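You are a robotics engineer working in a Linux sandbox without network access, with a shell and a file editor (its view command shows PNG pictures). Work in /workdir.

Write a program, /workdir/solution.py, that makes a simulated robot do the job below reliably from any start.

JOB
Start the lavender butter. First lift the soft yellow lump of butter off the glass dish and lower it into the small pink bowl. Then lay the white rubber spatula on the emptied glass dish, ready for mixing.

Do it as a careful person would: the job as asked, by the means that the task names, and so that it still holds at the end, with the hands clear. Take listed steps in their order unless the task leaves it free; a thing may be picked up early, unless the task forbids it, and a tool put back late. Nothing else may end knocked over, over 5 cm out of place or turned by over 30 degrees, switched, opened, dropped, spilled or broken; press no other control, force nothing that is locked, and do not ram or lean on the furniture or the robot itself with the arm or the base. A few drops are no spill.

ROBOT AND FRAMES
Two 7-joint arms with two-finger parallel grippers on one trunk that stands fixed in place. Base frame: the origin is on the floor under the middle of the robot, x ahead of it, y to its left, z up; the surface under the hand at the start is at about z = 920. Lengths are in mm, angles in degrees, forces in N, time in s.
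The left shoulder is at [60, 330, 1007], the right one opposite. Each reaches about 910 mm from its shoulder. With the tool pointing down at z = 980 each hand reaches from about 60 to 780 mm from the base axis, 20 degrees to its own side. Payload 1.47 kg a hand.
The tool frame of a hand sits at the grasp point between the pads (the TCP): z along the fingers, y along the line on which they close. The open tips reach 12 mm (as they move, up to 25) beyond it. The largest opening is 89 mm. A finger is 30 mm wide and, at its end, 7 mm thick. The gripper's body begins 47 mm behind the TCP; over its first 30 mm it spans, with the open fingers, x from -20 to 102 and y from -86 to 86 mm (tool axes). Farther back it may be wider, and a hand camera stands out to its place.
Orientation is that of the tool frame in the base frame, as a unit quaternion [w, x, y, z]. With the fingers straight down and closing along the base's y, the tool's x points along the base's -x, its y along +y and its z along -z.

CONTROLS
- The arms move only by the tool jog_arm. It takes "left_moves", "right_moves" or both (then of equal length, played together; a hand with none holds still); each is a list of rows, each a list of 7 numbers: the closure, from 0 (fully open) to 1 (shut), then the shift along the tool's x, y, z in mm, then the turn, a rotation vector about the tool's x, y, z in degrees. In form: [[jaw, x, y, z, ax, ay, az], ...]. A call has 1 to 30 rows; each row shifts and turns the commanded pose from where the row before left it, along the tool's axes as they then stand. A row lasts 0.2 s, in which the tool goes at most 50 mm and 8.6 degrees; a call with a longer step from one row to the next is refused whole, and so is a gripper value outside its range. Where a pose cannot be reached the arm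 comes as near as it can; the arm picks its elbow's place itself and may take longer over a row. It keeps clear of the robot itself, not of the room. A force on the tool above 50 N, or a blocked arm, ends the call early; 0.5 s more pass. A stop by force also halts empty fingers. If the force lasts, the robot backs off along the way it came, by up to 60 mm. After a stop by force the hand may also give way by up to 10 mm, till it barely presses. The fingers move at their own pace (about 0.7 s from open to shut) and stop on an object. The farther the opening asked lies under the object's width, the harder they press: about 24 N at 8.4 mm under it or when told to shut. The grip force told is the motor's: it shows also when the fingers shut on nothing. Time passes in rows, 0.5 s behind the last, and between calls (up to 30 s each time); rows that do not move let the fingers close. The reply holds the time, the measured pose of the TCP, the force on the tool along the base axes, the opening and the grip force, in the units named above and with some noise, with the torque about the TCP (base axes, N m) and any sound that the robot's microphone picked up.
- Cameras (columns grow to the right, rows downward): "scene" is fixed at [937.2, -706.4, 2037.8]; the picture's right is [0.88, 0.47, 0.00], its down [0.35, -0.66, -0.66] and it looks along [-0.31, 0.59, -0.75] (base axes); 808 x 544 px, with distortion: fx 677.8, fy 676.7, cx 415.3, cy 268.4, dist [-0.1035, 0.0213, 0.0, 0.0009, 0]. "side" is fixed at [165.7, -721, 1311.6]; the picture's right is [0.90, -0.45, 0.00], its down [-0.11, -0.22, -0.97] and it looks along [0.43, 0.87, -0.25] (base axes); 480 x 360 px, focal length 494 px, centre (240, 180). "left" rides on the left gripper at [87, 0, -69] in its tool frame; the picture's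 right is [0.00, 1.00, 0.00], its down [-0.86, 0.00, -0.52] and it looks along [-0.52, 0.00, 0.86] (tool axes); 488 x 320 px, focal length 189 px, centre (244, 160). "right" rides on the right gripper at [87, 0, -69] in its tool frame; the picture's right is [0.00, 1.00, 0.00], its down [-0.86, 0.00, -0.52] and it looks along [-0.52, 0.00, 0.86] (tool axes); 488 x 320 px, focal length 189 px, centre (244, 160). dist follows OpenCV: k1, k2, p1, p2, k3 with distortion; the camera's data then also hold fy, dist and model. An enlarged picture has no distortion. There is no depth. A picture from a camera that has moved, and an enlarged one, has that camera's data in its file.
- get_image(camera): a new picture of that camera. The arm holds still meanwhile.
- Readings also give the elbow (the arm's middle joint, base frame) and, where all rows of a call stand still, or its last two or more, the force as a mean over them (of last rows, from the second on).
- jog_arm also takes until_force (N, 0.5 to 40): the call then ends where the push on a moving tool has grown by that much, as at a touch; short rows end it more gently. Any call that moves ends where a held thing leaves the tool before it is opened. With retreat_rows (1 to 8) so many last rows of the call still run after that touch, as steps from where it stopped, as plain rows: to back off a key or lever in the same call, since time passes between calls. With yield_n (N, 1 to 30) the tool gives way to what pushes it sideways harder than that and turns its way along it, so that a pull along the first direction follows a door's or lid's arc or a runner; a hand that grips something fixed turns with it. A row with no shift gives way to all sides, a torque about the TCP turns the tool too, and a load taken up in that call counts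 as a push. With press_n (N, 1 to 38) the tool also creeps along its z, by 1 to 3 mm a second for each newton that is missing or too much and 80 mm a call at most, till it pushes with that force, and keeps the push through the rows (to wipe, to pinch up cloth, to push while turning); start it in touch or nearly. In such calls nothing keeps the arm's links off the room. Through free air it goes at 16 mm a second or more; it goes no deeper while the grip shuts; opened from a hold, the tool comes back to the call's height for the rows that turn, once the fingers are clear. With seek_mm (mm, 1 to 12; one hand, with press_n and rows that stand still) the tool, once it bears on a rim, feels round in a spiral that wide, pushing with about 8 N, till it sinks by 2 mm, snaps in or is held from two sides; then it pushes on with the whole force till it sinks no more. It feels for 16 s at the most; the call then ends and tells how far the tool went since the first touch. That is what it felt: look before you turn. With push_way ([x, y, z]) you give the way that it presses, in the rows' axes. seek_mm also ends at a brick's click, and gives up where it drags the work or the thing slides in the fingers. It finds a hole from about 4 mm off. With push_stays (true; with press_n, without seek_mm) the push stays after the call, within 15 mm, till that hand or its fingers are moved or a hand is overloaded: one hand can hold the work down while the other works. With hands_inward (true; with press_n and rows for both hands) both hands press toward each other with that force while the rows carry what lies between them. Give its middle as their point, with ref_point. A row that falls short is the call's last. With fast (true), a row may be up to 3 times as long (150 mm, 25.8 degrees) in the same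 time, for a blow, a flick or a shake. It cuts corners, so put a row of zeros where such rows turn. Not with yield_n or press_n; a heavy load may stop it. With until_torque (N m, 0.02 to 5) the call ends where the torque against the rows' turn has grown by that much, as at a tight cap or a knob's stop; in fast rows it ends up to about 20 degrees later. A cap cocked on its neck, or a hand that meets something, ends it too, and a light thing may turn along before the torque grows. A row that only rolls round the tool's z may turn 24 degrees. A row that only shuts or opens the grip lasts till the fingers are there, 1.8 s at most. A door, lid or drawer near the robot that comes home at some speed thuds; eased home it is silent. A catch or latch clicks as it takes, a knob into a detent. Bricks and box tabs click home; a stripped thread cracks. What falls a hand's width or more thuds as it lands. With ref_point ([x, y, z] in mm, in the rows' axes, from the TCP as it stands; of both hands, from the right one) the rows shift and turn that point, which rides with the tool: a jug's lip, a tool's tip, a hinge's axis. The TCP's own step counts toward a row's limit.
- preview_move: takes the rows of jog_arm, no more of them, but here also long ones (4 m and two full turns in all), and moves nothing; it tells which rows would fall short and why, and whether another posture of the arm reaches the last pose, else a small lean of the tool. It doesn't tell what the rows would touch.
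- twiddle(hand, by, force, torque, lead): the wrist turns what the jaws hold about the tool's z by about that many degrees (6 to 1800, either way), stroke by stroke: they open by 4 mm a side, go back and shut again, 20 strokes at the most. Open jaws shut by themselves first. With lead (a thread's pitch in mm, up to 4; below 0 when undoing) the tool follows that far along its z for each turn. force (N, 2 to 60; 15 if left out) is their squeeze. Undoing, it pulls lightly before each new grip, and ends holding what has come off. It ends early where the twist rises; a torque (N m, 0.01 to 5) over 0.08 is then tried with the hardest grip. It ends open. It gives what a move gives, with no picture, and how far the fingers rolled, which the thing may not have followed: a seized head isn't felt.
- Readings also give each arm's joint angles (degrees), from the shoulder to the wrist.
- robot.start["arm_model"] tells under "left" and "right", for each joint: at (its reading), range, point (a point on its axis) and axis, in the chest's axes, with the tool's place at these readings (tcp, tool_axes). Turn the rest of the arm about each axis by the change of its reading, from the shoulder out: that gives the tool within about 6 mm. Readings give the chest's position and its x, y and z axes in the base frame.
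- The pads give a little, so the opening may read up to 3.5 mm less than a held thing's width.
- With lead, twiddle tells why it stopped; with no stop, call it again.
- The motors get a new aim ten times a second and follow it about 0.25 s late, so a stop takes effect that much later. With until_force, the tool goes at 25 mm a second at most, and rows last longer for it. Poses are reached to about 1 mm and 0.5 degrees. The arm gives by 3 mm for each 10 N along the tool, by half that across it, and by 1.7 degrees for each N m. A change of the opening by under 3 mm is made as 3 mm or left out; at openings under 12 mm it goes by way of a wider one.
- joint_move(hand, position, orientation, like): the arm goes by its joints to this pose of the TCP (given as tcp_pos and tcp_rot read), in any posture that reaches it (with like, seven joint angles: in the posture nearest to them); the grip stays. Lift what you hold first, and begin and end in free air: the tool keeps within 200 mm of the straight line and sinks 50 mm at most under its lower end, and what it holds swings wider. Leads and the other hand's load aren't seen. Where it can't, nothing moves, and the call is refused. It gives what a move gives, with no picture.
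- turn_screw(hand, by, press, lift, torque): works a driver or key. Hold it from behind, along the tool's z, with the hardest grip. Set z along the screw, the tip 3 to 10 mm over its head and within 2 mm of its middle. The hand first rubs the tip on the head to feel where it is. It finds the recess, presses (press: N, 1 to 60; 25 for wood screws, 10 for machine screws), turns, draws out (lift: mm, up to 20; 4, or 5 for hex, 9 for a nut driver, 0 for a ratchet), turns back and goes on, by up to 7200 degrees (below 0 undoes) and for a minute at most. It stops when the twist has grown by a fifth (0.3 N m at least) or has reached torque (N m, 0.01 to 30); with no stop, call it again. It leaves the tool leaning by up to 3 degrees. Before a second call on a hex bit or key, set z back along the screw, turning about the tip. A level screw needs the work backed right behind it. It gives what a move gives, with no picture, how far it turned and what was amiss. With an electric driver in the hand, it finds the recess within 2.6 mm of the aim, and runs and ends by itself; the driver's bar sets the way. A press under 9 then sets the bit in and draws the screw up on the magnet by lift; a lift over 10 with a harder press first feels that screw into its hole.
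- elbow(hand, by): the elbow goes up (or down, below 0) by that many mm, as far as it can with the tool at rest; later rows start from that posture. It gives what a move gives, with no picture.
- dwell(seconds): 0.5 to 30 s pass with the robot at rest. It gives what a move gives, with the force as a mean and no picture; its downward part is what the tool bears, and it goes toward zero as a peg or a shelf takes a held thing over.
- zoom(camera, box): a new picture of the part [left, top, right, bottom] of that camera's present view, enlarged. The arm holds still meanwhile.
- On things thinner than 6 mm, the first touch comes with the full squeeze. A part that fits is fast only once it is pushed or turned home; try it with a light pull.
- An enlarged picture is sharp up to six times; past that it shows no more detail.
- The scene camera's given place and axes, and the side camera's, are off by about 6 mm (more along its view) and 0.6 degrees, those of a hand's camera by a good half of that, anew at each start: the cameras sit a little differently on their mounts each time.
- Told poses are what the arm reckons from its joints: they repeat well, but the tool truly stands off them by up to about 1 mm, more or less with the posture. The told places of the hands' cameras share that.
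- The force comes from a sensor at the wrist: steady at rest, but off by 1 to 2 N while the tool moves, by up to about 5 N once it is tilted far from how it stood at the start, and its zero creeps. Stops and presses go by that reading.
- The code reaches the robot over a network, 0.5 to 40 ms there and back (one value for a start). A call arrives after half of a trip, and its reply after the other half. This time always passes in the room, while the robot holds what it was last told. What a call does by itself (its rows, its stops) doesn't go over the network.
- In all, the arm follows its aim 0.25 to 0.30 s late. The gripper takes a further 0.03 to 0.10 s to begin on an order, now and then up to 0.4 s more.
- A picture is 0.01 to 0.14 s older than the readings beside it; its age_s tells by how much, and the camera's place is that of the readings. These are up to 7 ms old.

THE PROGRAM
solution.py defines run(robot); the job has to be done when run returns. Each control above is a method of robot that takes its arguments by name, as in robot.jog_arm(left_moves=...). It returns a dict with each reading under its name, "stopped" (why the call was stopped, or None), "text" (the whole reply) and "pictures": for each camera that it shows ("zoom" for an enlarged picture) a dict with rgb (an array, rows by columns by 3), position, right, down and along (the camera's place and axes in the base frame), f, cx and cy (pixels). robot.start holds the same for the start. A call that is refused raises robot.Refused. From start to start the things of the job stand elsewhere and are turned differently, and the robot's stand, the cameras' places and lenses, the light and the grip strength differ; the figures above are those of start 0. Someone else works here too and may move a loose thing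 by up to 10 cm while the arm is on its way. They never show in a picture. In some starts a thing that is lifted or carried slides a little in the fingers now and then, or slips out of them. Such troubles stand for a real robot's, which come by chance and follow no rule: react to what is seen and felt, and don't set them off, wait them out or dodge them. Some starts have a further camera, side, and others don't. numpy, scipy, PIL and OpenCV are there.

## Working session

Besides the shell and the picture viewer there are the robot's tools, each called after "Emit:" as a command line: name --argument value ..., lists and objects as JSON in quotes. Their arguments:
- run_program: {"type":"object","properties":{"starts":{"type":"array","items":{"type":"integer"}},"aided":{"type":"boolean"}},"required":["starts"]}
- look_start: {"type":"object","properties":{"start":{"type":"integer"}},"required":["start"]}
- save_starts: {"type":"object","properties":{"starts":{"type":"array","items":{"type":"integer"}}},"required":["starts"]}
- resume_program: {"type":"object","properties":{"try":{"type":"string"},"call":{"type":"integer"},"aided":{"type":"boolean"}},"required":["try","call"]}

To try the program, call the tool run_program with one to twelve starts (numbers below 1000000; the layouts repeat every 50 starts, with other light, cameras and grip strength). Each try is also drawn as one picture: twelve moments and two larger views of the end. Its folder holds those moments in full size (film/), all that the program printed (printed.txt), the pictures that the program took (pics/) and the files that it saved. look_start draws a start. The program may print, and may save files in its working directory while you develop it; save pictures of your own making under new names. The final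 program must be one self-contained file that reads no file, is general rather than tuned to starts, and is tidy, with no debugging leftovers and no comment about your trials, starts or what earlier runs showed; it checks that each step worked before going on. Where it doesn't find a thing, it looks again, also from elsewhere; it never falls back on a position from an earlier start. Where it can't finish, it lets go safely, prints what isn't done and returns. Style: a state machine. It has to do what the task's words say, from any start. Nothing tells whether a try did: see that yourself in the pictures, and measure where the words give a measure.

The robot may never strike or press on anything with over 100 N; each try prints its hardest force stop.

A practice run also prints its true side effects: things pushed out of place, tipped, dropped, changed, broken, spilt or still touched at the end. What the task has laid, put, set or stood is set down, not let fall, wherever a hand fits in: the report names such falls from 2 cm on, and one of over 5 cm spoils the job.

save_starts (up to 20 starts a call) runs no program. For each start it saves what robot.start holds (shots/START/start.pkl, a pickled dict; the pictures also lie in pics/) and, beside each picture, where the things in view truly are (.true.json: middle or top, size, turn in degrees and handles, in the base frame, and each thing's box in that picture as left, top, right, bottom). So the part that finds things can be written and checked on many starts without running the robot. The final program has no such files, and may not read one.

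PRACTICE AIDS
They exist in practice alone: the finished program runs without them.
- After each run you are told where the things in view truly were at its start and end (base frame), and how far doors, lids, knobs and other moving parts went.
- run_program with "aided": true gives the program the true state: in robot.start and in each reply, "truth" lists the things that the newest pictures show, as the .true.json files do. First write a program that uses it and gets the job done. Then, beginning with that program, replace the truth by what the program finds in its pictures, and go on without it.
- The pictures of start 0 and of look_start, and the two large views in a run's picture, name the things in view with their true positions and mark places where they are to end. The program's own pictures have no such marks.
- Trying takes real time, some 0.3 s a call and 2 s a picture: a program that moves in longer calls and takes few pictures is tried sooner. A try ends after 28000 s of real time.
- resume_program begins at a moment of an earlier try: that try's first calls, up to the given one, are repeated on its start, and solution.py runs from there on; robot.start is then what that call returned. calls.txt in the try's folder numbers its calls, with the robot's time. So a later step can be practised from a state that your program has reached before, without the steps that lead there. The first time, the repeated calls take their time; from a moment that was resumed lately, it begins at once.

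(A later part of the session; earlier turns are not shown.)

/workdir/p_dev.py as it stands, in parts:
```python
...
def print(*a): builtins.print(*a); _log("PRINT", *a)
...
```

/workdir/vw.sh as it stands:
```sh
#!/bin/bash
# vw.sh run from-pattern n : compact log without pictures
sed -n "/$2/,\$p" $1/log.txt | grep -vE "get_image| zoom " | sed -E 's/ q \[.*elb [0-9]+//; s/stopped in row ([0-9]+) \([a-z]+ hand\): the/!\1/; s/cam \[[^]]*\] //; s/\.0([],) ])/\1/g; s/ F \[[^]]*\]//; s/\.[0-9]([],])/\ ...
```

Emit:
run_program --starts '[203,216,208,167,121,110]' --aided true

```text
start 203: the program ran to its end; ended at 270 s after 160 calls; force stops 0; side effects: none; picture: runs/021_start203/film.png
truly, at the start (base frame, mm): butter lump middle [536.0, -26.0, 938.0]; pink bowl top [514.0, 244.0, 927.0], turned -12.0 degrees; rubber spatula middle [798.0, 1.0, 928.0], turned 143.0 degrees; glass dish middle [535.0, -24.0, 935.0], turned 76.0 degrees; teaspoon middle [425.0, 67.0, 928.0], turned -83.0 degrees; jar cap middle [625.0, -209.0, 1032.0], turned 117.0 degrees; lavender sprig middle [523.0, -212.0, 924.0], turned -176.0 degrees; small bowl middle [514.0, 244.0, 957.0], turned -12.0 degrees; lavender jar middle [625.0, -209.0, 976.0], turned 117.0 degrees
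truly, at the end (base frame, mm): butter lump middle [510.0, 245.0, 943.0]; pink bowl top [517.0, 246.0, 927.0], turned -13.0 degrees; rubber spatula middle [529.0, -24.0, 954.0], turned 160.0 degrees; glass dish middle [534.0, -22.0, 935.0], turned 77.0 degrees; corn cob middle [528.0, 498.0, 1077.0], turned -90.0 degrees; corn cob middle [604.0, 526.0, 1076.0], turned 90.0 degrees; grill plate middle [642.0, 528.0, 1048.0], turned 90.0 degrees; chicken drumstick middle [679.0, 447.0, 1066.0]; dish towel middle [549.0, -304.0, 938.0], its own corners [[624.0, -267.0, 934.0], [623.0, -338.0, 927.0], [642.0, -337.0, 939.0], [654.0, -289.0, 926.0]], 20% lying open; chicken thigh middle [702.0, 618.0, 1066.0]; small bowl middle [517.0, 246.0, 957.0], turned -13.0 degrees; electric grill middle [642.0, 528.0, 980.0], turned 90.0 degrees; jar cap middle [625.0, -209.0, 1032.0], turned 117.0 degrees; chicken thigh middle [752.0, 441.0, 1065.0]; chicken drumstick middle [759.0, 553.0, 1066.0]
LOWER_BUTTER: the butter slipped out of the fingers
LAY_SPATULA: the spatula slipped out of the fingers

start 216: the program ran to its end; ended at 223 s after 145 calls; force stops 0; side effects: none; picture: runs/021_start216/film.png
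truly, at the start (base frame, mm): butter lump middle [436.0, -26.0, 938.0]; pink bowl top [467.0, 192.0, 927.0], turned -88.0 degrees; rubber spatula middle [690.0, -40.0, 928.0], turned 98.0 degrees; glass dish middle [435.0, -24.0, 935.0], turned 76.0 degrees; jar cap middle [525.0, -209.0, 1032.0], turned 117.0 degrees; lavender jar middle [525.0, -209.0, 976.0], turned 117.0 degrees; lavender sprig middle [423.0, -212.0, 924.0], turned -176.0 degrees; dish towel middle [449.0, -304.0, 938.0], its own corners [[524.0, -267.0, 934.0], [523.0, -338.0, 927.0], [542.0, -337.0, 939.0], [554.0, -289.0, 926.0]], 20% lying open; teaspoon middle [325.0, 67.0, 928.0], turned -83.0 degrees; small bowl middle [467.0, 192.0, 957.0], turned -88.0 degrees; lavender sprig middle [633.0, -275.0, 924.0], turned -170.0 degrees; large mug middle [626.0, -360.0, 982.0], turned -54.0 degrees; corn cob middle [428.0, 498.0, 1077.0], turned -90.0 degrees
truly, at the end (base frame, mm): butter lump middle [479.0, 199.0, 947.0]; pink bowl top [467.0, 192.0, 927.0], turned -87.0 degrees; rubber spatula middle [437.0, -29.0, 953.0], turned 150.0 degrees; glass dish middle [435.0, -25.0, 935.0], turned 75.0 degrees; corn cob middle [428.0, 498.0, 1077.0], turned -90.0 degrees; corn cob middle [504.0, 526.0, 1076.0], turned 90.0 degrees; grill plate middle [542.0, 528.0, 1048.0], turned 90.0 degrees; chicken drumstick middle [579.0, 447.0, 1066.0]; chicken thigh middle [602.0, 618.0, 1066.0]; chicken thigh middle [652.0, 441.0, 1065.0]; electric grill middle [542.0, 528.0, 980.0], turned 90.0 degrees; chicken drumstick middle [659.0, 552.0, 1066.0]; dish towel middle [449.0, -304.0, 938.0], its own corners [[524.0, -267.0, 934.0], [523.0, -338.0, 927.0], [542.0, -337.0, 939.0], [554.0, -289.0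, 926.0]], 20% lying open; jar cap middle [525.0, -209.0, 1032.0], turned 117.0 degrees; large mug middle [626.0, -360.0, 982.0], turned -54.0 degrees; lavender jar middle [525.0, -209.0, 976.0], turned 117.0 degrees
LOWER_BUTTER: the butter slipped out of the fingers
LAY_SPATULA: the spatula slipped out of the fingers

start 208: the program ran to its end; ended at 249 s after 152 calls; force stops 0; side effects: none; picture: runs/021_start208/film.png
truly, at the start (base frame, mm): butter lump middle [515.0, -99.0, 938.0]; pink bowl top [520.0, 154.0, 927.0], turned -167.0 degrees; rubber spatula middle [804.0, 46.0, 928.0], turned 97.0 degrees; glass dish middle [514.0, -97.0, 935.0], turned 90.0 degrees; jar cap middle [575.0, -259.0, 1032.0], turned 117.0 degrees; small bowl middle [520.0, 154.0, 957.0], turned -167.0 degrees; corn cob middle [478.0, 448.0, 1077.0], turned -90.0 degrees; lavender sprig middle [473.0, -262.0, 924.0], turned -176.0 degrees; teaspoon middle [375.0, 17.0, 928.0], turned -83.0 degrees; lavender jar middle [575.0, -259.0, 976.0], turned 117.0 degrees; corn cob middle [554.0, 476.0, 1076.0], turned 90.0 degrees; dish towel middle [499.0, -354.0, 938.0], its own corners [[574.0, -317.0, 934.0], [573.0, -388.0, 927.0], [592.0, -387.0, 939.0], [604.0, -339.0, 926.0]], 20% lying open; chicken drumstick middle [629.0, 397.0, 1066.0]; grill plate middle [592.0, 478.0, 1048.0], turned 90.0 degrees; chicken thigh middle [702.0, 391.0, 1065.0]
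truly, at the end (base frame, mm): butter lump middle [517.0, 137.0, 949.0]; pink bowl top [520.0, 154.0, 927.0], turned -167.0 degrees; rubber spatula middle [515.0, -94.0, 953.0], turned 40.0 degrees; glass dish middle [514.0, -97.0, 935.0], turned 90.0 degrees; corn cob middle [478.0, 448.0, 1077.0], turned -90.0 degrees; corn cob middle [554.0, 476.0, 1076.0], turned 90.0 degrees; grill plate middle [592.0, 478.0, 1048.0], turned 90.0 degrees; chicken drumstick middle [629.0, 397.0, 1066.0]; chicken thigh middle [652.0, 568.0, 1066.0]; jar cap middle [575.0, -259.0, 1032.0], turned 117.0 degrees; dish towel middle [499.0, -354.0, 938.0], its own corners [[574.0, -317.0, 934.0], [573.0, -388.0, 927.0], [592.0, -387.0, 939.0], [604.0, -339.0, 926.0]], 20% lying open; electric grill middle [592.0, 478.0, 980.0], turned 90.0 degrees; chicken drumstick middle [709.0, 502.0, 1066.0]; chicken thigh middle [702.0, 391.0, 1065.0]; lavender sprig middle [473.0, -262.0, 924.0], turned -176.0 degrees; lavender jar middle [575.0, -259.0, 976.0], turned 117.0 degrees
LOWER_BUTTER: the butter slipped out of the fingers
LAY_SPATULA: the spatula slipped out of the fingers

start 167: the program ran to its end; ended at 282 s after 173 calls; force stops 0; side effects: none; picture: runs/021_start167/film.png
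truly, at the start (base frame, mm): butter lump middle [436.0, -26.0, 938.0]; pink bowl top [480.0, 186.0, 927.0], turned 176.0 degrees; rubber spatula middle [793.0, 91.0, 928.0], turned 66.0 degrees; glass dish middle [435.0, -24.0, 935.0], turned 76.0 degrees; jar cap middle [525.0, -209.0, 1032.0], turned 117.0 degrees; lavender sprig middle [423.0, -212.0, 924.0], turned -176.0 degrees; teaspoon middle [325.0, 67.0, 928.0], turned -83.0 degrees; lavender jar middle [525.0, -209.0, 976.0], turned 117.0 degrees; small bowl middle [480.0, 186.0, 957.0], turned 176.0 degrees; dish towel middle [449.0, -304.0, 938.0], its own corners [[524.0, -267.0, 934.0], [523.0, -338.0, 927.0], [542.0, -337.0, 939.0], [554.0, -290.0, 926.0]], 20% lying open
truly, at the end (base frame, mm): butter lump middle [467.0, 168.0, 948.0]; rubber spatula middle [418.0, -25.0, 953.0], turned 10.0 degrees; glass dish middle [423.0, -28.0, 935.0], turned 63.0 degrees; corn cob middle [428.0, 498.0, 1077.0], turned -90.0 degrees; corn cob middle [504.0, 526.0, 1076.0], turned 90.0 degrees; grill plate middle [542.0, 528.0, 1048.0], turned 90.0 degrees; chicken drumstick middle [579.0, 446.0, 1066.0]; chicken thigh middle [603.0, 618.0, 1066.0]; chicken thigh middle [652.0, 441.0, 1065.0]; electric grill middle [542.0, 528.0, 980.0], turned 90.0 degrees; chicken drumstick middle [659.0, 552.0, 1066.0]; dish towel middle [449.0, -304.0, 938.0], its own corners [[524.0, -267.0, 934.0], [523.0, -338.0, 927.0], [542.0, -337.0, 939.0], [554.0, -290.0, 926.0]], 20% lying open; jar cap middle [525.0, -209.0, 1032.0], turned 117.0 degrees; large mug middle [626.0, -360.0, 982.0], turned -54.0 degrees; lavender jar middle [525.0, -209.0, 976.0], turned 117.0 degrees; lavender sprig middle [423.0, -212.0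, 924.0], turned -176.0 degrees
truly, parts that move: middle island drawer slides from 0 (shut) to 370 (open) mm: 0 at the start, 0 to 0 on the way, 0 at the end
LOWER_BUTTER: the butter slipped out of the fingers
LAY_SPATULA: the spatula slipped out of the fingers
TAKE_SPATULA: the fingers closed on no spatula

start 121: the program ran to its end; ended at 1436 s after 462 calls; force stops 0; side effects: spatula was dropped, not set down; rubber spatula was let fall 7 cm into its place; picture: runs/021_start121/film.png
truly, at the start (base frame, mm): butter lump middle [486.0, -26.0, 938.0]; pink bowl top [534.0, 208.0, 927.0], turned 90.0 degrees; rubber spatula middle [660.0, -9.0, 928.0], turned 92.0 degrees; glass dish middle [485.0, -24.0, 935.0], turned 76.0 degrees; jar cap middle [575.0, -209.0, 1032.0], turned 117.0 degrees; teaspoon middle [375.0, 67.0, 928.0], turned -83.0 degrees; lavender sprig middle [473.0, -212.0, 924.0], turned -176.0 degrees; lavender jar middle [575.0, -209.0, 976.0], turned 117.0 degrees; small bowl middle [534.0, 208.0, 957.0], turned 90.0 degrees; dish towel middle [499.0, -304.0, 938.0], its own corners [[574.0, -267.0, 934.0], [573.0, -338.0, 927.0], [592.0, -337.0, 939.0], [604.0, -290.0, 926.0]], 20% lying open
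truly, at the end (base frame, mm): butter lump middle [525.0, 211.0, 944.0]; pink bowl top [534.0, 208.0, 927.0], turned 90.0 degrees; rubber spatula middle [583.0, -8.0, 924.0], turned 98.0 degrees; glass dish middle [485.0, -24.0, 935.0], turned 76.0 degrees; corn cob middle [478.0, 498.0, 1077.0], turned -90.0 degrees; corn cob middle [554.0, 526.0, 1076.0], turned 90.0 degrees; grill plate middle [592.0, 528.0, 1048.0], turned 90.0 degrees; chicken drumstick middle [629.0, 446.0, 1066.0]; chicken thigh middle [653.0, 618.0, 1066.0]; electric grill middle [592.0, 528.0, 980.0], turned 90.0 degrees; chicken thigh middle [702.0, 441.0, 1065.0]; dish towel middle [499.0, -304.0, 938.0], its own corners [[574.0, -267.0, 934.0], [573.0, -338.0, 927.0], [592.0, -337.0, 939.0], [604.0, -290.0, 926.0]], 20% lying open; chicken drumstick middle [709.0, 552.0, 1066.0]; jar cap middle [575.0, -209.0, 1032.0], turned 117.0 degrees; large mug middle [676.0, -360.0, 982.0], turned -54.0 degrees; lavender sprig middle [473.0, -212.0, 924.0], turned -176.0 degrees
LOWER_BUTTER: the butter slipped out of the fingers
LAY_SPATULA: the spatula slipped out of the fingers
TAKE_SPATULA: the fingers closed on no spatula
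TAKE_SPATULA: the fingers closed on no spatula
TAKE_SPATULA: the spatula does not stay in one place
TAKE_SPATULA: the spatula does not stay in one place
TAKE_SPATULA: the spatula does not stay in one place
TAKE_SPATULA: the spatula does not stay in one place
TAKE_SPATULA: the spatula does not stay in one place
TAKE_SPATULA: the fingers closed on no spatula
TAKE_SPATULA: the spatula does not stay in one place
TAKE_SPATULA: the spatula does not stay in one place
TAKE_SPATULA: the spatula does not stay in one place
Not done: the spatula is not on the dish.

start 110: the program ran to its end; ended at 190 s after 118 calls; force stops 0; side effects: none; picture: runs/021_start110/film.png
truly, at the start (base frame, mm): butter lump middle [486.0, -76.0, 938.0]; pink bowl top [525.0, 199.0, 927.0], turned 88.0 degrees; rubber spatula middle [798.0, -33.0, 928.0], turned -170.0 degrees; glass dish middle [485.0, -74.0, 935.0], turned 76.0 degrees; small bowl middle [525.0, 199.0, 957.0], turned 88.0 degrees; corn cob middle [478.0, 448.0, 1077.0], turned -90.0 degrees; teaspoon middle [375.0, 17.0, 928.0], turned -83.0 degrees; corn cob middle [554.0, 476.0, 1076.0], turned 90.0 degrees; chicken drumstick middle [629.0, 396.0, 1066.0]; jar cap middle [575.0, -259.0, 1032.0], turned 117.0 degrees; grill plate middle [592.0, 478.0, 1048.0], turned 90.0 degrees; lavender sprig middle [473.0, -262.0, 924.0], turned -176.0 degrees; chicken thigh middle [702.0, 391.0, 1065.0]; lavender jar middle [575.0, -259.0, 976.0], turned 117.0 degrees
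truly, at the end (base frame, mm): butter lump middle [527.0, 189.0, 947.0]; rubber spatula middle [480.0, -76.0, 954.0], turned -150.0 degrees; glass dish middle [485.0, -74.0, 935.0], turned 76.0 degrees; corn cob middle [478.0, 448.0, 1077.0], turned -90.0 degrees; corn cob middle [554.0, 476.0, 1076.0], turned 90.0 degrees; grill plate middle [592.0, 478.0, 1048.0], turned 90.0 degrees; chicken drumstick middle [629.0, 396.0, 1066.0]; chicken thigh middle [653.0, 568.0, 1066.0]; jar cap middle [575.0, -259.0, 1032.0], turned 117.0 degrees; dish towel middle [499.0, -354.0, 938.0], its own corners [[574.0, -317.0, 934.0], [573.0, -388.0, 927.0], [592.0, -387.0, 939.0], [604.0, -340.0, 926.0]], 20% lying open; electric grill middle [592.0, 478.0, 980.0], turned 90.0 degrees; chicken drumstick middle [709.0, 502.0, 1066.0]; chicken thigh middle [702.0, 391.0, 1065.0]; lavender sprig middle [473.0, -262.0, 924.0], turned -176.0 degrees; lavender jar middle [575.0, -259.0, 976.0], turned 117.0 degrees; large mug middle [676.0, -410.0, 982.0], turned -54.0 degrees
LOWER_BUTTER: the butter slipped out of the fingers
TAKE_SPATULA: the fingers closed on no spatula
LAY_SPATULA: the spatula slipped out of the fingers
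```

```bash
cd /workdir && ./vw.sh runs/021_start121 "DROP spatula" 400 | grep -vE " n[1-3] f ask| joi " | cut -c1-125 | head -75; grep -c . runs/021_start121/log.txt; grep "TRUE rubber" runs/021_start121/log.txt | tail -5
```

```text
DROP spatula at 116
93 t143.3 jog l n9 f ask0 [600, 10, 1021] [89, -0, -0] w 0 22.5 
   TRUE rubber spatula [599, -34, 925] 88 8 [916, 933]
PRINT LAY_SPATULA: the spatula slipped out of the fingers
103 t155.1 jog l n6 f ask66 [486, 77, 1238] [89, -0, -0] w 65.9 0.1 
   find dish 140 ([487, -16, 922], 0, 0.97)
   find bowl 140 ([536, 213, 994], 0, 0.91)
   find butter 140 ([523, 214, 940], 132, 0)
   find spatula 140 ([607, -30, 942], 88, 0.76)
   plan right [605, -107, 964] -92 25 open 50 along -75  cost 9.8 2 room 35 19 top 1280 stretch 598 cpu 0.6
109 t167.7 jog r n25 f ask89 [600, -76, 1030] [-91, 25, 0] w 88.9 0.1 
   find spatula 140 ([599, -32, 929], 88, 0.9)
   find dish 40 ([487, -22, 922], 0, 0.8)
   plan right [598, -110, 948] -68 20 open 62 along -75  cost 10.5 4 room 35 12 top 1030 stretch 541 cpu 0.5
111 t173.3 jog r n5 f ask89 [588, -86, 1019] [-68, 20, -0] w 88.9 0 
   find spatula 140 ([598, -32, 929], 88, 0.92)
   find dish 40 ([484, -21, 922], 0, 0.87)
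   plan right [597, -110, 948] -68 20 open 62 along -75  cost 10.3 3.5 room 35 14 top 1019 stretch 540 cpu 0.5
114 t178.9 jog r n13 f4 ask62 [596, -109, 960] [-68, 20, 0] w 62 0.2 
   TRUE rubber spatula [580, -11, 924] 93 1 [918, 930]
115 t180.7 jog r n18 f2.5 ask62 [596, -109, 948] [-68, 20, 0] w 62 0.1 !7 force
   felt None -0.2 pitch 20
   find spatula 140 None
   TRUE rubber spatula [584, -9, 924] 97 1 [918, 930]
PRINT TAKE_SPATULA: the fingers closed on no spatula
121 t191.8 jog r n8 f ask15 [522, -136, 1241] [-68, 20, 0] w 14.8 0 
   find dish 140 ([487, -16, 922], 0, 0.97)
   find bowl 140 ([536, 213, 994], 0, 0.91)
   find butter 140 ([523, 214, 940], 135, 0)
   find spatula 140 ([586, -0, 929], 97, 0.86)
   plan right [598, -97, 944] -59 0 open 62 along -98  cost 12.3 2.7 room 33 16 top 1280 stretch 543 cpu 0.6
127 t202.4 jog r n24 f ask89 [598, -96, 1020] [-58, -0, 0] w 88.9 0 
   find spatula 140 ([583, -6, 929], 97, 0.85)
   find dish 40 ([484, -21, 922], 0, 0.86)
   plan right [595, -104, 944] -59 0 open 62 along -98  cost 11.2 4.5 room 29 12 top 1020 stretch 538 cpu 0.6
   find spatula 140 ([583, -7, 929], 97, 0.86)
   find dish 40 ([483, -21, 922], 0, 0.86)
   plan right [595, -105, 944] -59 0 open 62 along -98  cost 11.2 4.9 room 28 11 top 1019 stretch 538 cpu 0.6
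132 t211.1 jog r n13 f4 ask62 [595, -104, 956] [-58, 0, 0] w 62 0.2 
133 t212.8 jog r n18 f2.5 ask62 [596, -104, 944] [-58, 0, 0] w 62 0.4 !6 force
   felt None -0.2 pitch 0
   find spatula 140 None
PRINT TAKE_SPATULA: the fingers closed on no spatula
139 t223.8 jog r n8 f ask15 [518, -137, 1238] [-58, 0, 0] w 14.8 0.1 
   find dish 140 ([486, -16, 922], 0, 0.97)
   find bowl 140 ([536, 213, 994], 0, 0.91)
   find butter 140 ([523, 214, 940], 135, 0)
   find spatula 140 ([586, -0, 929], 98, 0.86)
   plan right [600, -97, 944] 122 0 open 62 along -98  cost 13.5 2.1 room 32 19 top 1280 stretch 544 cpu 0.6
145 t235.3 jog r n30 f ask89 [472, -197, 1279] [77, -4, 0] w 88.5 0 
146 t239 jog r n16 f ask89 [599, -98, 1020] [121, 0, -0] w 88.5 0 
   find spatula 140 ([596, -120, 933], 92, 0.58)
   find dish 40 ([484, -27, 922], 0, 0.66)
   plan right [596, -108, 950] 104 0 open 56 along 12  cost 1.1 4.7 room 35 10 top 1025 stretch 538 cpu 0.5
148 t245.7 jog r n4 f ask89 [596, -108, 1023] [103, -0, 0] w 88.5 0 
   find spatula 140 ([587, -66, 933], 276, 0.73)
   find dish 40 ([484, -28, 922], 0, 0.85)
150 t255.3 jog r n18 f ask89 [477, -121, 1162] [26, 30, 0] w 88.5 0 
   find spatula 140 ([577, -8, 929], 98, 0.93)
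   find dish 40 ([480, -24, 922], 0, 0.56)
   plan right [591, -106, 946] 110 0 open 56 along -98  cost 11 4.6 room 35 11 top 1163 stretch 534 cpu 0.6
152 t262.6 jog r n19 f ask89 [590, -105, 1021] [110, -0, -0] w 88.5 0.1 
   find spatula 140 ([586, -60, 933], 276, 0.66)
   find dish 40 ([484, -28, 922], 0, 0.78)
154 t272.4 jog r n19 f ask89 [476, -117, 1163] [27, 30, 0] w 88.5 0.1 
   find spatula 140 ([577, -8, 929], 98, 0.92)
   find dish 40 ([480, -24, 922], 0, 0.55)
   plan right [591, -106, 946] 110 0 open 56 along -98  cost 11 4.6 room 35 11 top 1163 stretch 534 cpu 0.6
156 t279.8 jog r n19 f ask89 [590, -106, 1020] [110, -0, 0] w 88.5 0 
   find spatula 140 ([586, -60, 933], 276, 0.66)
   find dish 40 ([484, -28, 922], 0, 0.77)
158 t289.3 jog r n19 f ask89 [476, -116, 1162] [26, 30, 0] w 88.5 0 
   find spatula 140 ([577, -8, 929], 98, 0.93)
   find dish 40 ([480, -24, 922], 0, 0.55)
   plan right [591, -106, 946] 110 0 open 56 along -98  cost 11 4.6 room 35 11 top 1162 stretch 534 cpu 0.5
927
   TRUE rubber spatula [660.0, -9.0, 928.0] 92.0 1 [922.0, 934.0]
   TRUE rubber spatula [638.0, 1.0, 996.0] 92.0 41 [921.0, 1072.0]
   TRUE rubber spatula [599.0, -34.0, 925.0] 88.0 8 [916.0, 933.0]
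   TRUE rubber spatula [580.0, -11.0, 924.0] 93.0 1 [918.0, 930.0]
   TRUE rubber spatula [584.0, -9.0, 924.0] 97.0 1 [918.0, 930.0]
```

```bash
cd /workdir && grep -B22 "DROP spatula" runs/021_start121/log.txt | grep -v get_image | sed -E 's/ q \[.*elb [0-9]+//; s/cam \[[^]]*\] //' | cut -c1-150; python3 - <<'E'
import re,glob
for run in sorted(glob.glob('runs/02[01]_*')):
    L=open(run+'/log.txt').read()
    print(run[5:],re.findall(r'ask0 .* w (1\d\.\d|9\.\d) (\S+) .*\n(?:.*TRUE.*\n)?\d+ t.* n[4-9] f ask0 .* w (\S+) (\S+) .*\n.*TRUE rubber spatula \[.*?\] \S+ (\d+)',L))
E
```

```text
   find butter 140.0 ([523.4, 214.3, 940.0], 135.0, 0.0)
   find spatula 140.0 ([661.2, 1.2, 929.0], 92.0, 0.93)
   plan left [661.0, 13.0, 947.0] 92 0 open 50.0 along 12  cost 1.5 0.5 room 35 27 top 1280 stretch 631 cpu 0.6
82 t124.0 jog l n27 f ask89 [639.9, 23.6, 1020.6] [91.9, 0.0, 0.2] w 88.9 0.0 F [0.6, 0.2, 0.0] 
   find spatula 140.0 ([657.5, -7.5, 929.0], 92.0, 0.97)
   plan left [657.0, 4.0, 947.0] 92 0 open 50.0 along 12  cost 0.0 1.1 room 35 23 top 1022 stretch 632 cpu 1.2
84 t127.2 jog l n2 f ask89 [635.3, 16.6, 1022.4] [91.9, -0.1, 0.1] w 88.9 0.1 F [0.7, 0.2, 0.4] 
   find spatula 140.0 ([657.5, -7.5, 929.0], 92.0, 0.97)
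   plan left [657.0, 4.0, 947.0] 92 0 open 50.0 along 12  cost 0.0 1.1 room 35 23 top 1022 stretch 632 cpu 0.6
86 t130.5 jog l n1 f ask50 [636.0, 16.1, 1021.5] [91.9, 0.3, -0.2] w 49.5 0.0 F [0.7, 0.5, 0.3] 
87 t133.8 jog l n14 f4.0 ask50 [657.1, 3.9, 957.9] [91.9, -0.2, -0.1] w 49.5 0.1 F [0.0, -0.1, 0.3] 
88 t135.7 jog l n18 f2.5 ask50 [657.6, 4.2, 946.1] [91.9, -0.2, -0.1] w 49.5 0.4 F [0.4, 0.5, 1.0] stopped in row 7 (left hand): the force 
   felt None -0.5 pitch 0
   find spatula 140.0 ([657.5, -6.2, 929.0], 92.0, 0.96)
90 t137.7 jog l n1 f ask50 [657.6, 4.2, 949.4] [91.9, -0.3, -0.2] w 49.5 0.1 F [0.8, 0.2, 0.2] 
91 t138.8 jog l n1 f ask0 [657.6, 4.2, 949.3] [91.9, -0.4, -0.2] w 10.9 28.1 F [0.6, 0.2, 0.3] 
92 t140.5 jog l n6 f ask0 [637.7, 15.1, 1020.9] [91.9, -0.2, -0.1] w 10.9 24.5 F [0.5, -0.5, 1.1] 
   TRUE rubber spatula [638.0, 1.0, 996.0] 92.0 41 [921.0, 1072.0]
   plan left [490.0, -3.0, 976.0] 80 0 open 35.0 along 0.0  cost 0.4 0.0 room 35 35 top 1021 stretch 514 cpu 0.0
DROP spatula at 116
020_start117 [('10.0', '27.1', '10.0', '27.0', '2')]
020_start129 [('10.8', '27.7', '10.8', '27.6', '1'), ('14.0', '27.8', '14.0', '28.0', '5')]
020_start153 [('10.5', '27.6', '10.7', '17.2', '20'), ('10.7', '28.3', '10.7', '27.9', '2')]
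020_start158 [('10.9', '21.4', '10.9', '21.5', '4'), ('18.9', '21.5', '12.2', '21.5', '3')]
020_start166 [('10.1', '27.4', '10.1', '27.8', '0'), ('11.2', '27.6', '11.2', '28.0', '17')]
020_start173 [('10.4', '27.9', '10.4', '28.0', '4'), ('10.1', '27.9', '10.1', '28.4', '14')]
021_start110 [('10.5', '21.8', '10.5', '21.6', '3'), ('10.7', '22.1', '10.7', '21.7', '4')]
021_start121 [('10.9', '28.1', '10.9', '24.5', '41')]
021_start167 [('10.4', '28.0', '10.4', '27.6', '0')]
021_start203 [('10.5', '28.1', '10.5', '27.6', '3'), ('10.8', '27.9', '10.8', '28.1', '15')]
021_start208 [('10.1', '27.9', '10.1', '28.3', '1'), ('10.8', '27.9', '10.8', '27.8', '15')]
021_start216 [('10.4', '27.7', '10.4', '27.9', '1'), ('10.4', '28.1', '10.4', '27.7', '11')]
```

```bash
cd /workdir && wc -l p_*.py && cat build.sh && cat p_head.py p_motion.py
```

```text
   56 p_dev.py
   19 p_drop.py
   52 p_head.py
   12 p_hook.py
  491 p_job.py
  248 p_motion.py
   23 p_near.py
  275 p_vision.py
 1176 total
#!/bin/bash
cd /workdir
extra=""; for a in "$@"; do extra="$extra p_$a.py"; done
cat p_head.py p_vision.py p_motion.py p_job.py $extra > solution.py
python3 -m py_compile solution.py && rm -rf __pycache__/solution*
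"""Start the lavender butter: the butter goes into the pink bowl, then the spatula onto the glass dish.

Lengths are in mm, angles in degrees, forces in N; places are in the base frame.
"""
import itertools
from contextlib import suppress
from dataclasses import dataclass, replace
from enum import Enum, auto
from functools import cached_property

import cv2
import numpy as np
from scipy import fft, ndimage
from scipy.spatial import cKDTree
from scipy.spatial.transform import Rotation

UP = np.array([0.0, 0.0, 1.0])

# The things. Heights are nominal: every grip and every setting down finds its own by touch.
COUNTER = 920.0
BOARD = COUNTER + 4
DISH_FLOOR, DISH_RIM, DISH_RADIUS, DISH_RING = COUNTER + 6, COUNTER + 31, 85.0, (50.0, 59.0)
BOWL_FLOOR, BOWL_RIM, BOWL_RADIUS = COUNTER + 7, COUNTER + 74, 71.5
OUTER_RADII = {"dish": 104.0, "bowl": BOWL_RADIUS, "butter": 40.0}
# What stands in the way of a hand, as discs of a radius at a height; the dish's reaches halfway along its handles.
WALLS = {"dish": [(94, DISH_RIM)],
         "bowl": [(48, COUNTER + 15), (60, COUNTER + 30), (68, COUNTER + 50), (BOWL_RADIUS, BOWL_RIM)]}
NECK, BALANCE = 38.0, 25.0     # where the blade begins and where the spatula balances, from its middle
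SPATULA_SIDE = [(-110, 0), (-110, 7), (NECK, 5.3), (43, 14), (52, 20), (74, 21), (97, 20), (106, 13), (110, 0)]
WORK_MIDDLE, WORK_HALF = np.array([650.0, 0.0, COUNTER]), 400.0


def wrap(angle):
    return (angle + 180.0) % 360.0 - 180.0


def heading(yaw):
    return np.array([np.cos(np.radians(yaw)), np.sin(np.radians(yaw)), 0.0])


def bearing(way):
    return float(np.degrees(np.arctan2(way[1], way[0])))


def at(place, z):
    return np.array([place[0], place[1], z], float)


def apart(a, b):
    """Distance in plan."""
    return float(np.hypot(a[0] - b[0], a[1] - b[1]))



# ---------------------------------------------------------------------------------------------- moving

OPEN = 89.0
GENTLE_GRIP = 5.8
WRIST_BACK, WRIST_ASIDE = 247.0, 76.0     # the wrist's centre from the TCP, along the tool and across it
REACH = 636.0                             # the most asked from shoulder to wrist
WRIST_TURN = 155.0                        # the most asked of the last joint
SWING_LEVEL = COUNTER + 320              # above everything on the counter
ELBOW_UP = [-25.0, -20.0, 0.0, 80.0, 0.0, 115.0, 90.0]     # the joint angles at the lookout
CAMERA = (87, 0, -69)                     # in the tool's axes
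HAND_BALLS = [(0, 0, -160, 45), (0, 0, -205, 45), (0, 0, -252, 46), (0, 18, -90, 42), (0, -18, -90, 42),
              (-45, 0, -105, 32), (50, 0, -95, 22), (87, 0, -75, 26)]


class Setback(Exception):
    """A step did not work out."""


@dataclass(frozen=True)
class Pose:
    """A pose of the tool: its x points along the yaw, and pitch leans the fingers that way."""
    place: np.ndarray
    yaw: float
    pitch: float = 0.0
    roll: float = 0.0

    @cached_property
    def axes(self):
        return Rotation.from_euler("ZYX", [self.yaw, -self.pitch, self.roll], degrees=True).as_matrix() * [1, -1, -1]

    def locate(self, points):
        """Where points given in the tool's axes are."""
        return self.place + np.asarray(points) @ self.axes.T

    def shifted(self, by):
        return replace(self, place=self.place + by)

    def at_height(self, z):
        return replace(self, place=at(self.place, z))

    def backed_off(self, by):
        return self.shifted(-by * self.axes[:, 2])

    def gap(self, other):
        """The distance and the angle to another pose."""
        turn = np.linalg.norm(rotation_vector(self.axes.T @ other.axes))
        return np.linalg.norm(self.place - other.place), np.degrees(turn)

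    def close_to(self, other, distance, angle):
        return all(np.less(self.gap(other), (distance, angle)))


def rotation_vector(matrix):
    return Rotation.from_matrix(matrix).as_rotvec()


def fingertip(opening):
    """How far the tips stand out beyond the TCP; the fingers swing forward as they close."""
    return np.sqrt(55.0 ** 2 - ((opening - 18) / 2) ** 2) - 30.0


def touching(point, yaw, pitch, opening):
    """The pose in which the fingertips stand on a level surface, on either side of the point."""
    sine, cosine = np.sin(np.radians(pitch)), np.cos(np.radians(pitch))
    behind = fingertip(opening) * sine - 15 * min(1.0, pitch / 30) * cosine
    return Pose(point - behind * heading(yaw) + (fingertip(opening) * cosine + 15 * sine) * UP, yaw, pitch)


class Linkage:
    """The arm's joints and links, to tell beforehand where the whole arm will pass."""

    def __init__(self, start, side):
        self.model = {name: np.array(values) for name, values in start["arm_model"][side].items()}
        self.chest = np.array(start["chest position"])
        self.shoulder = self.chest + self.model["point"][0]
        self.outward = np.sign(self.shoulder[1])

    def frames(self, angles):
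        """The joints' points and axes, and the tool's place and axes."""
        turn, shift, points, axes = np.eye(3), self.chest, [], []
        for point, axis, angle in zip(self.model["point"], self.model["axis"], angles - self.model["at"]):
            points.append(turn @ point + shift)
            axes.append(turn @ axis)
            turn = turn @ cv2.Rodrigues(axis * np.radians(angle))[0]
            shift = points[-1] - turn @ point
        return np.array(points), np.array(axes), turn @ self.model["tcp"] + shift, turn @ self.model["tool_axes"].T

    def solve(self, angles, pose):
        """Like the arm itself, takes the least change of the joints that gives the pose; None if there is none."""
        for _ in range(6):
            points, axes, place, tool = self.frames(angles)
            error = np.append((pose.place - place) / 1000, rotation_vector(pose.axes @ tool.T))
            if np.linalg.norm(error) < 0.003:
                low, high = self.model["range"].T
                return angles if np.all((low < angles) & (angles < high)) else None
            jacobian = np.vstack([np.cross(axes, place - points).T / 1000, axes.T])
            angles = angles + np.degrees(jacobian.T @ np.linalg.solve(jacobian @ jacobian.T + 1e-5 * np.eye(6), error))
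        return None

    def balls(self, angles):
        """Elbow, forearm and wrist as rows of centre and radius; the housings bulge to the outer side."""
        points, axes = self.frames(angles)[:2]
        elbow, wrist = points[3], points[5]
        waist = wrist + 170 * self.outward * axes[4]
        elbow_cap, wrist_cap = elbow + 62 * self.outward * axes[3], wrist + 58 * self.outward * axes[5]
        big = [points[2], elbow, *np.linspace(elbow_cap, waist, 4)]
        small = [wrist, *np.linspace(wrist_cap, waist, 4)[:3]]
        return [[*centre, 58] for centre in big] + [[*centre, 56] for centre in small]

    def wrist(self, pose):
        along = pose.axes[:, 2]
        on_axis = pose.place - WRIST_BACK * along
        inward = self.shoulder - on_axis
        inward -= (inward @ along) * along
        return on_axis + WRIST_ASIDE * inward / np.linalg.norm(inward)

    def stretch(self, pose):
        return np.linalg.norm(self.wrist(pose) - self.shoulder)

    def wrist_turn(self, pose):
        return wrap(pose.yaw - bearing(pose.place - self.shoulder))

    def reaches(self, pose):
        return abs(self.wrist_turn(pose)) <= WRIST_TURN and self.stretch(pose) <= REACH

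    def within_reach(self, pose):
        """The pose, drawn toward the shoulder as far as need be."""
        for _ in range(4):
            excess = self.stretch(pose) - REACH
            if excess <= 0:
                break
            pose = pose.shifted(excess * heading(bearing(self.shoulder - self.wrist(pose))))
        return pose

    def route(self, corners, step=30.0, turn=6.5):
        """Poses along straight legs through the corners, as far as they are in reach; the wrist avoids its stop."""
        def numbers(pose):
            yaw = bearing(pose.place - self.shoulder) + self.wrist_turn(pose)
            return np.array([*pose.place, yaw, pose.pitch, pose.roll])

        poses = []
        for a, b in zip(map(numbers, corners), map(numbers, corners[1:])):
            count = int(np.ceil(max(np.linalg.norm((b - a)[:3]) / step, np.linalg.norm((b - a)[3:]) / turn) - 0.02))
            poses += [Pose(point[:3], *point[3:]) for point in np.linspace(a, b, count + 1)[1:]]
        return [self.within_reach(pose) for pose in poses or corners[-1:]]


class Arm(Linkage):
    def __init__(self, robot, side):
        super().__init__(robot.start, side)
        self.robot, self.side, self.reply = robot, side, robot.start
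        place = at([370.0, 470.0 * self.outward], COUNTER + 360)
        self.lookout = Pose(place, bearing(place - WORK_MIDDLE + (60, 0, 0)), -20.0)
        self.opening = OPEN
        self.load = None

    def reading(self, name):
        return self.reply[f"{self.side}_{name}"]

    @property
    def pose(self):
        axes = Rotation.from_quat(np.roll(self.reading("tcp_rot"), -1)).as_matrix()
        yaw, pitch, roll = Rotation.from_matrix(axes * [1, -1, -1]).as_euler("ZYX", degrees=True)
        return Pose(np.array(self.reading("tcp_pos")), yaw, -pitch, roll)

    @property
    def angles(self):
        return np.array(self.reading("joint angles"))

    def hand(self, pose, opening):
        """Hand and load as rows of centre and radius."""
        fingers = [(0, side * (opening / 2 + out), z, radius)
                   for side in (1, -1) for out, z, radius in ((0, 5, 18), (5, -15, 18), (18, -40, 26))]
        balls = np.array(HAND_BALLS + fingers + (self.load.balls if self.load else []), float)
        balls[:, :3] = pose.locate(balls[:, :3])
        return balls

    def body(self, angles, pose, opening):
        return np.vstack([self.hand(pose, opening), self.balls(angles)])

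    def sweep(self, poses, opening):
        """The body at each of the poses, or None if the arm cannot follow them."""
        angles, bodies = self.angles, []
        for pose in poses:
            angles = self.solve(angles, pose)
            if angles is None:
                return None
            bodies.append(self.body(angles, pose, opening))
        return np.array(bodies)

    def rows(self, poses):
        rows = []
        for a, b in zip([self.pose] + poses, poses):
            turn = np.degrees(rotation_vector(a.axes.T @ b.axes))
            rows.append([1 - self.opening / OPEN, *(a.axes.T @ (b.place - a.place)).tolist(), *turn.tolist()])
        return rows

    def jog(self, rows, **options):
        self.reply = self.robot.jog_arm(**{f"{self.side}_moves": rows}, **options)
        return self.reply["stopped"]

    def follow(self, poses, feel=None):
        """Goes through the poses. With feel, it stops at a push of that size, and tells whether it did."""
        options = {"until_force": feel} if feel else {}
        while poses:
            leg, poses = poses[:30], poses[30:]
            stopped = self.jog(self.rows(leg), **options) or ""
            if self.load and (not self.holds() or "left the tool" in stopped):
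                if not self.squeeze():
                    raise Setback(f"the {self.load.name} slipped out of the fingers")
                ahead = leg[np.argmin([sum(self.pose.gap(pose)) for pose in leg]) + 1:] + poses
                poses = ahead and self.route([self.pose, ahead[0]]) + ahead[1:]
            elif feel and "the force" in stopped:
                return True
            elif stopped:
                raise Setback(f"the {self.side} arm was stopped: {stopped}")
        return False

    def move(self, *corners, step=30.0, feel=None):
        return self.follow(self.route([self.pose, *corners], step), feel)

    def set_opening(self, opening, rows=1):
        self.opening = float(np.clip(opening, 0.0, OPEN))
        self.jog([[1 - self.opening / OPEN, 0, 0, 0, 0, 0, 0]] * rows)

    def holds(self):
        return self.reading("finger_force") > 3.0 and self.reading("width") > 5.0

    def squeeze(self):
        """Closes by small steps, no further than it takes to hold a soft thing, and tells whether it holds one."""
        self.set_opening(self.opening, rows=3)
        while self.reading("finger_force") < GENTLE_GRIP and self.opening > 22:
            self.set_opening(self.opening - 3.5, rows=3)
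        return self.holds()

    def park(self):
        """Rises, then swings to the lookout by the joints, which also takes back whatever the elbow has wandered."""
        if self.pose.close_to(self.lookout, 20.0, 8.0):
            return
        if self.pose.place[2] < SWING_LEVEL - 10:
            self.move(self.pose.at_height(SWING_LEVEL))
        orientation = np.roll(Rotation.from_matrix(self.lookout.axes).as_quat(), 1)
        self.reply = self.robot.joint_move(hand=self.side, position=self.lookout.place.tolist(),
                                           orientation=orientation.tolist(), like=ELBOW_UP)
        if self.opening < OPEN:
            self.set_opening(OPEN)
```

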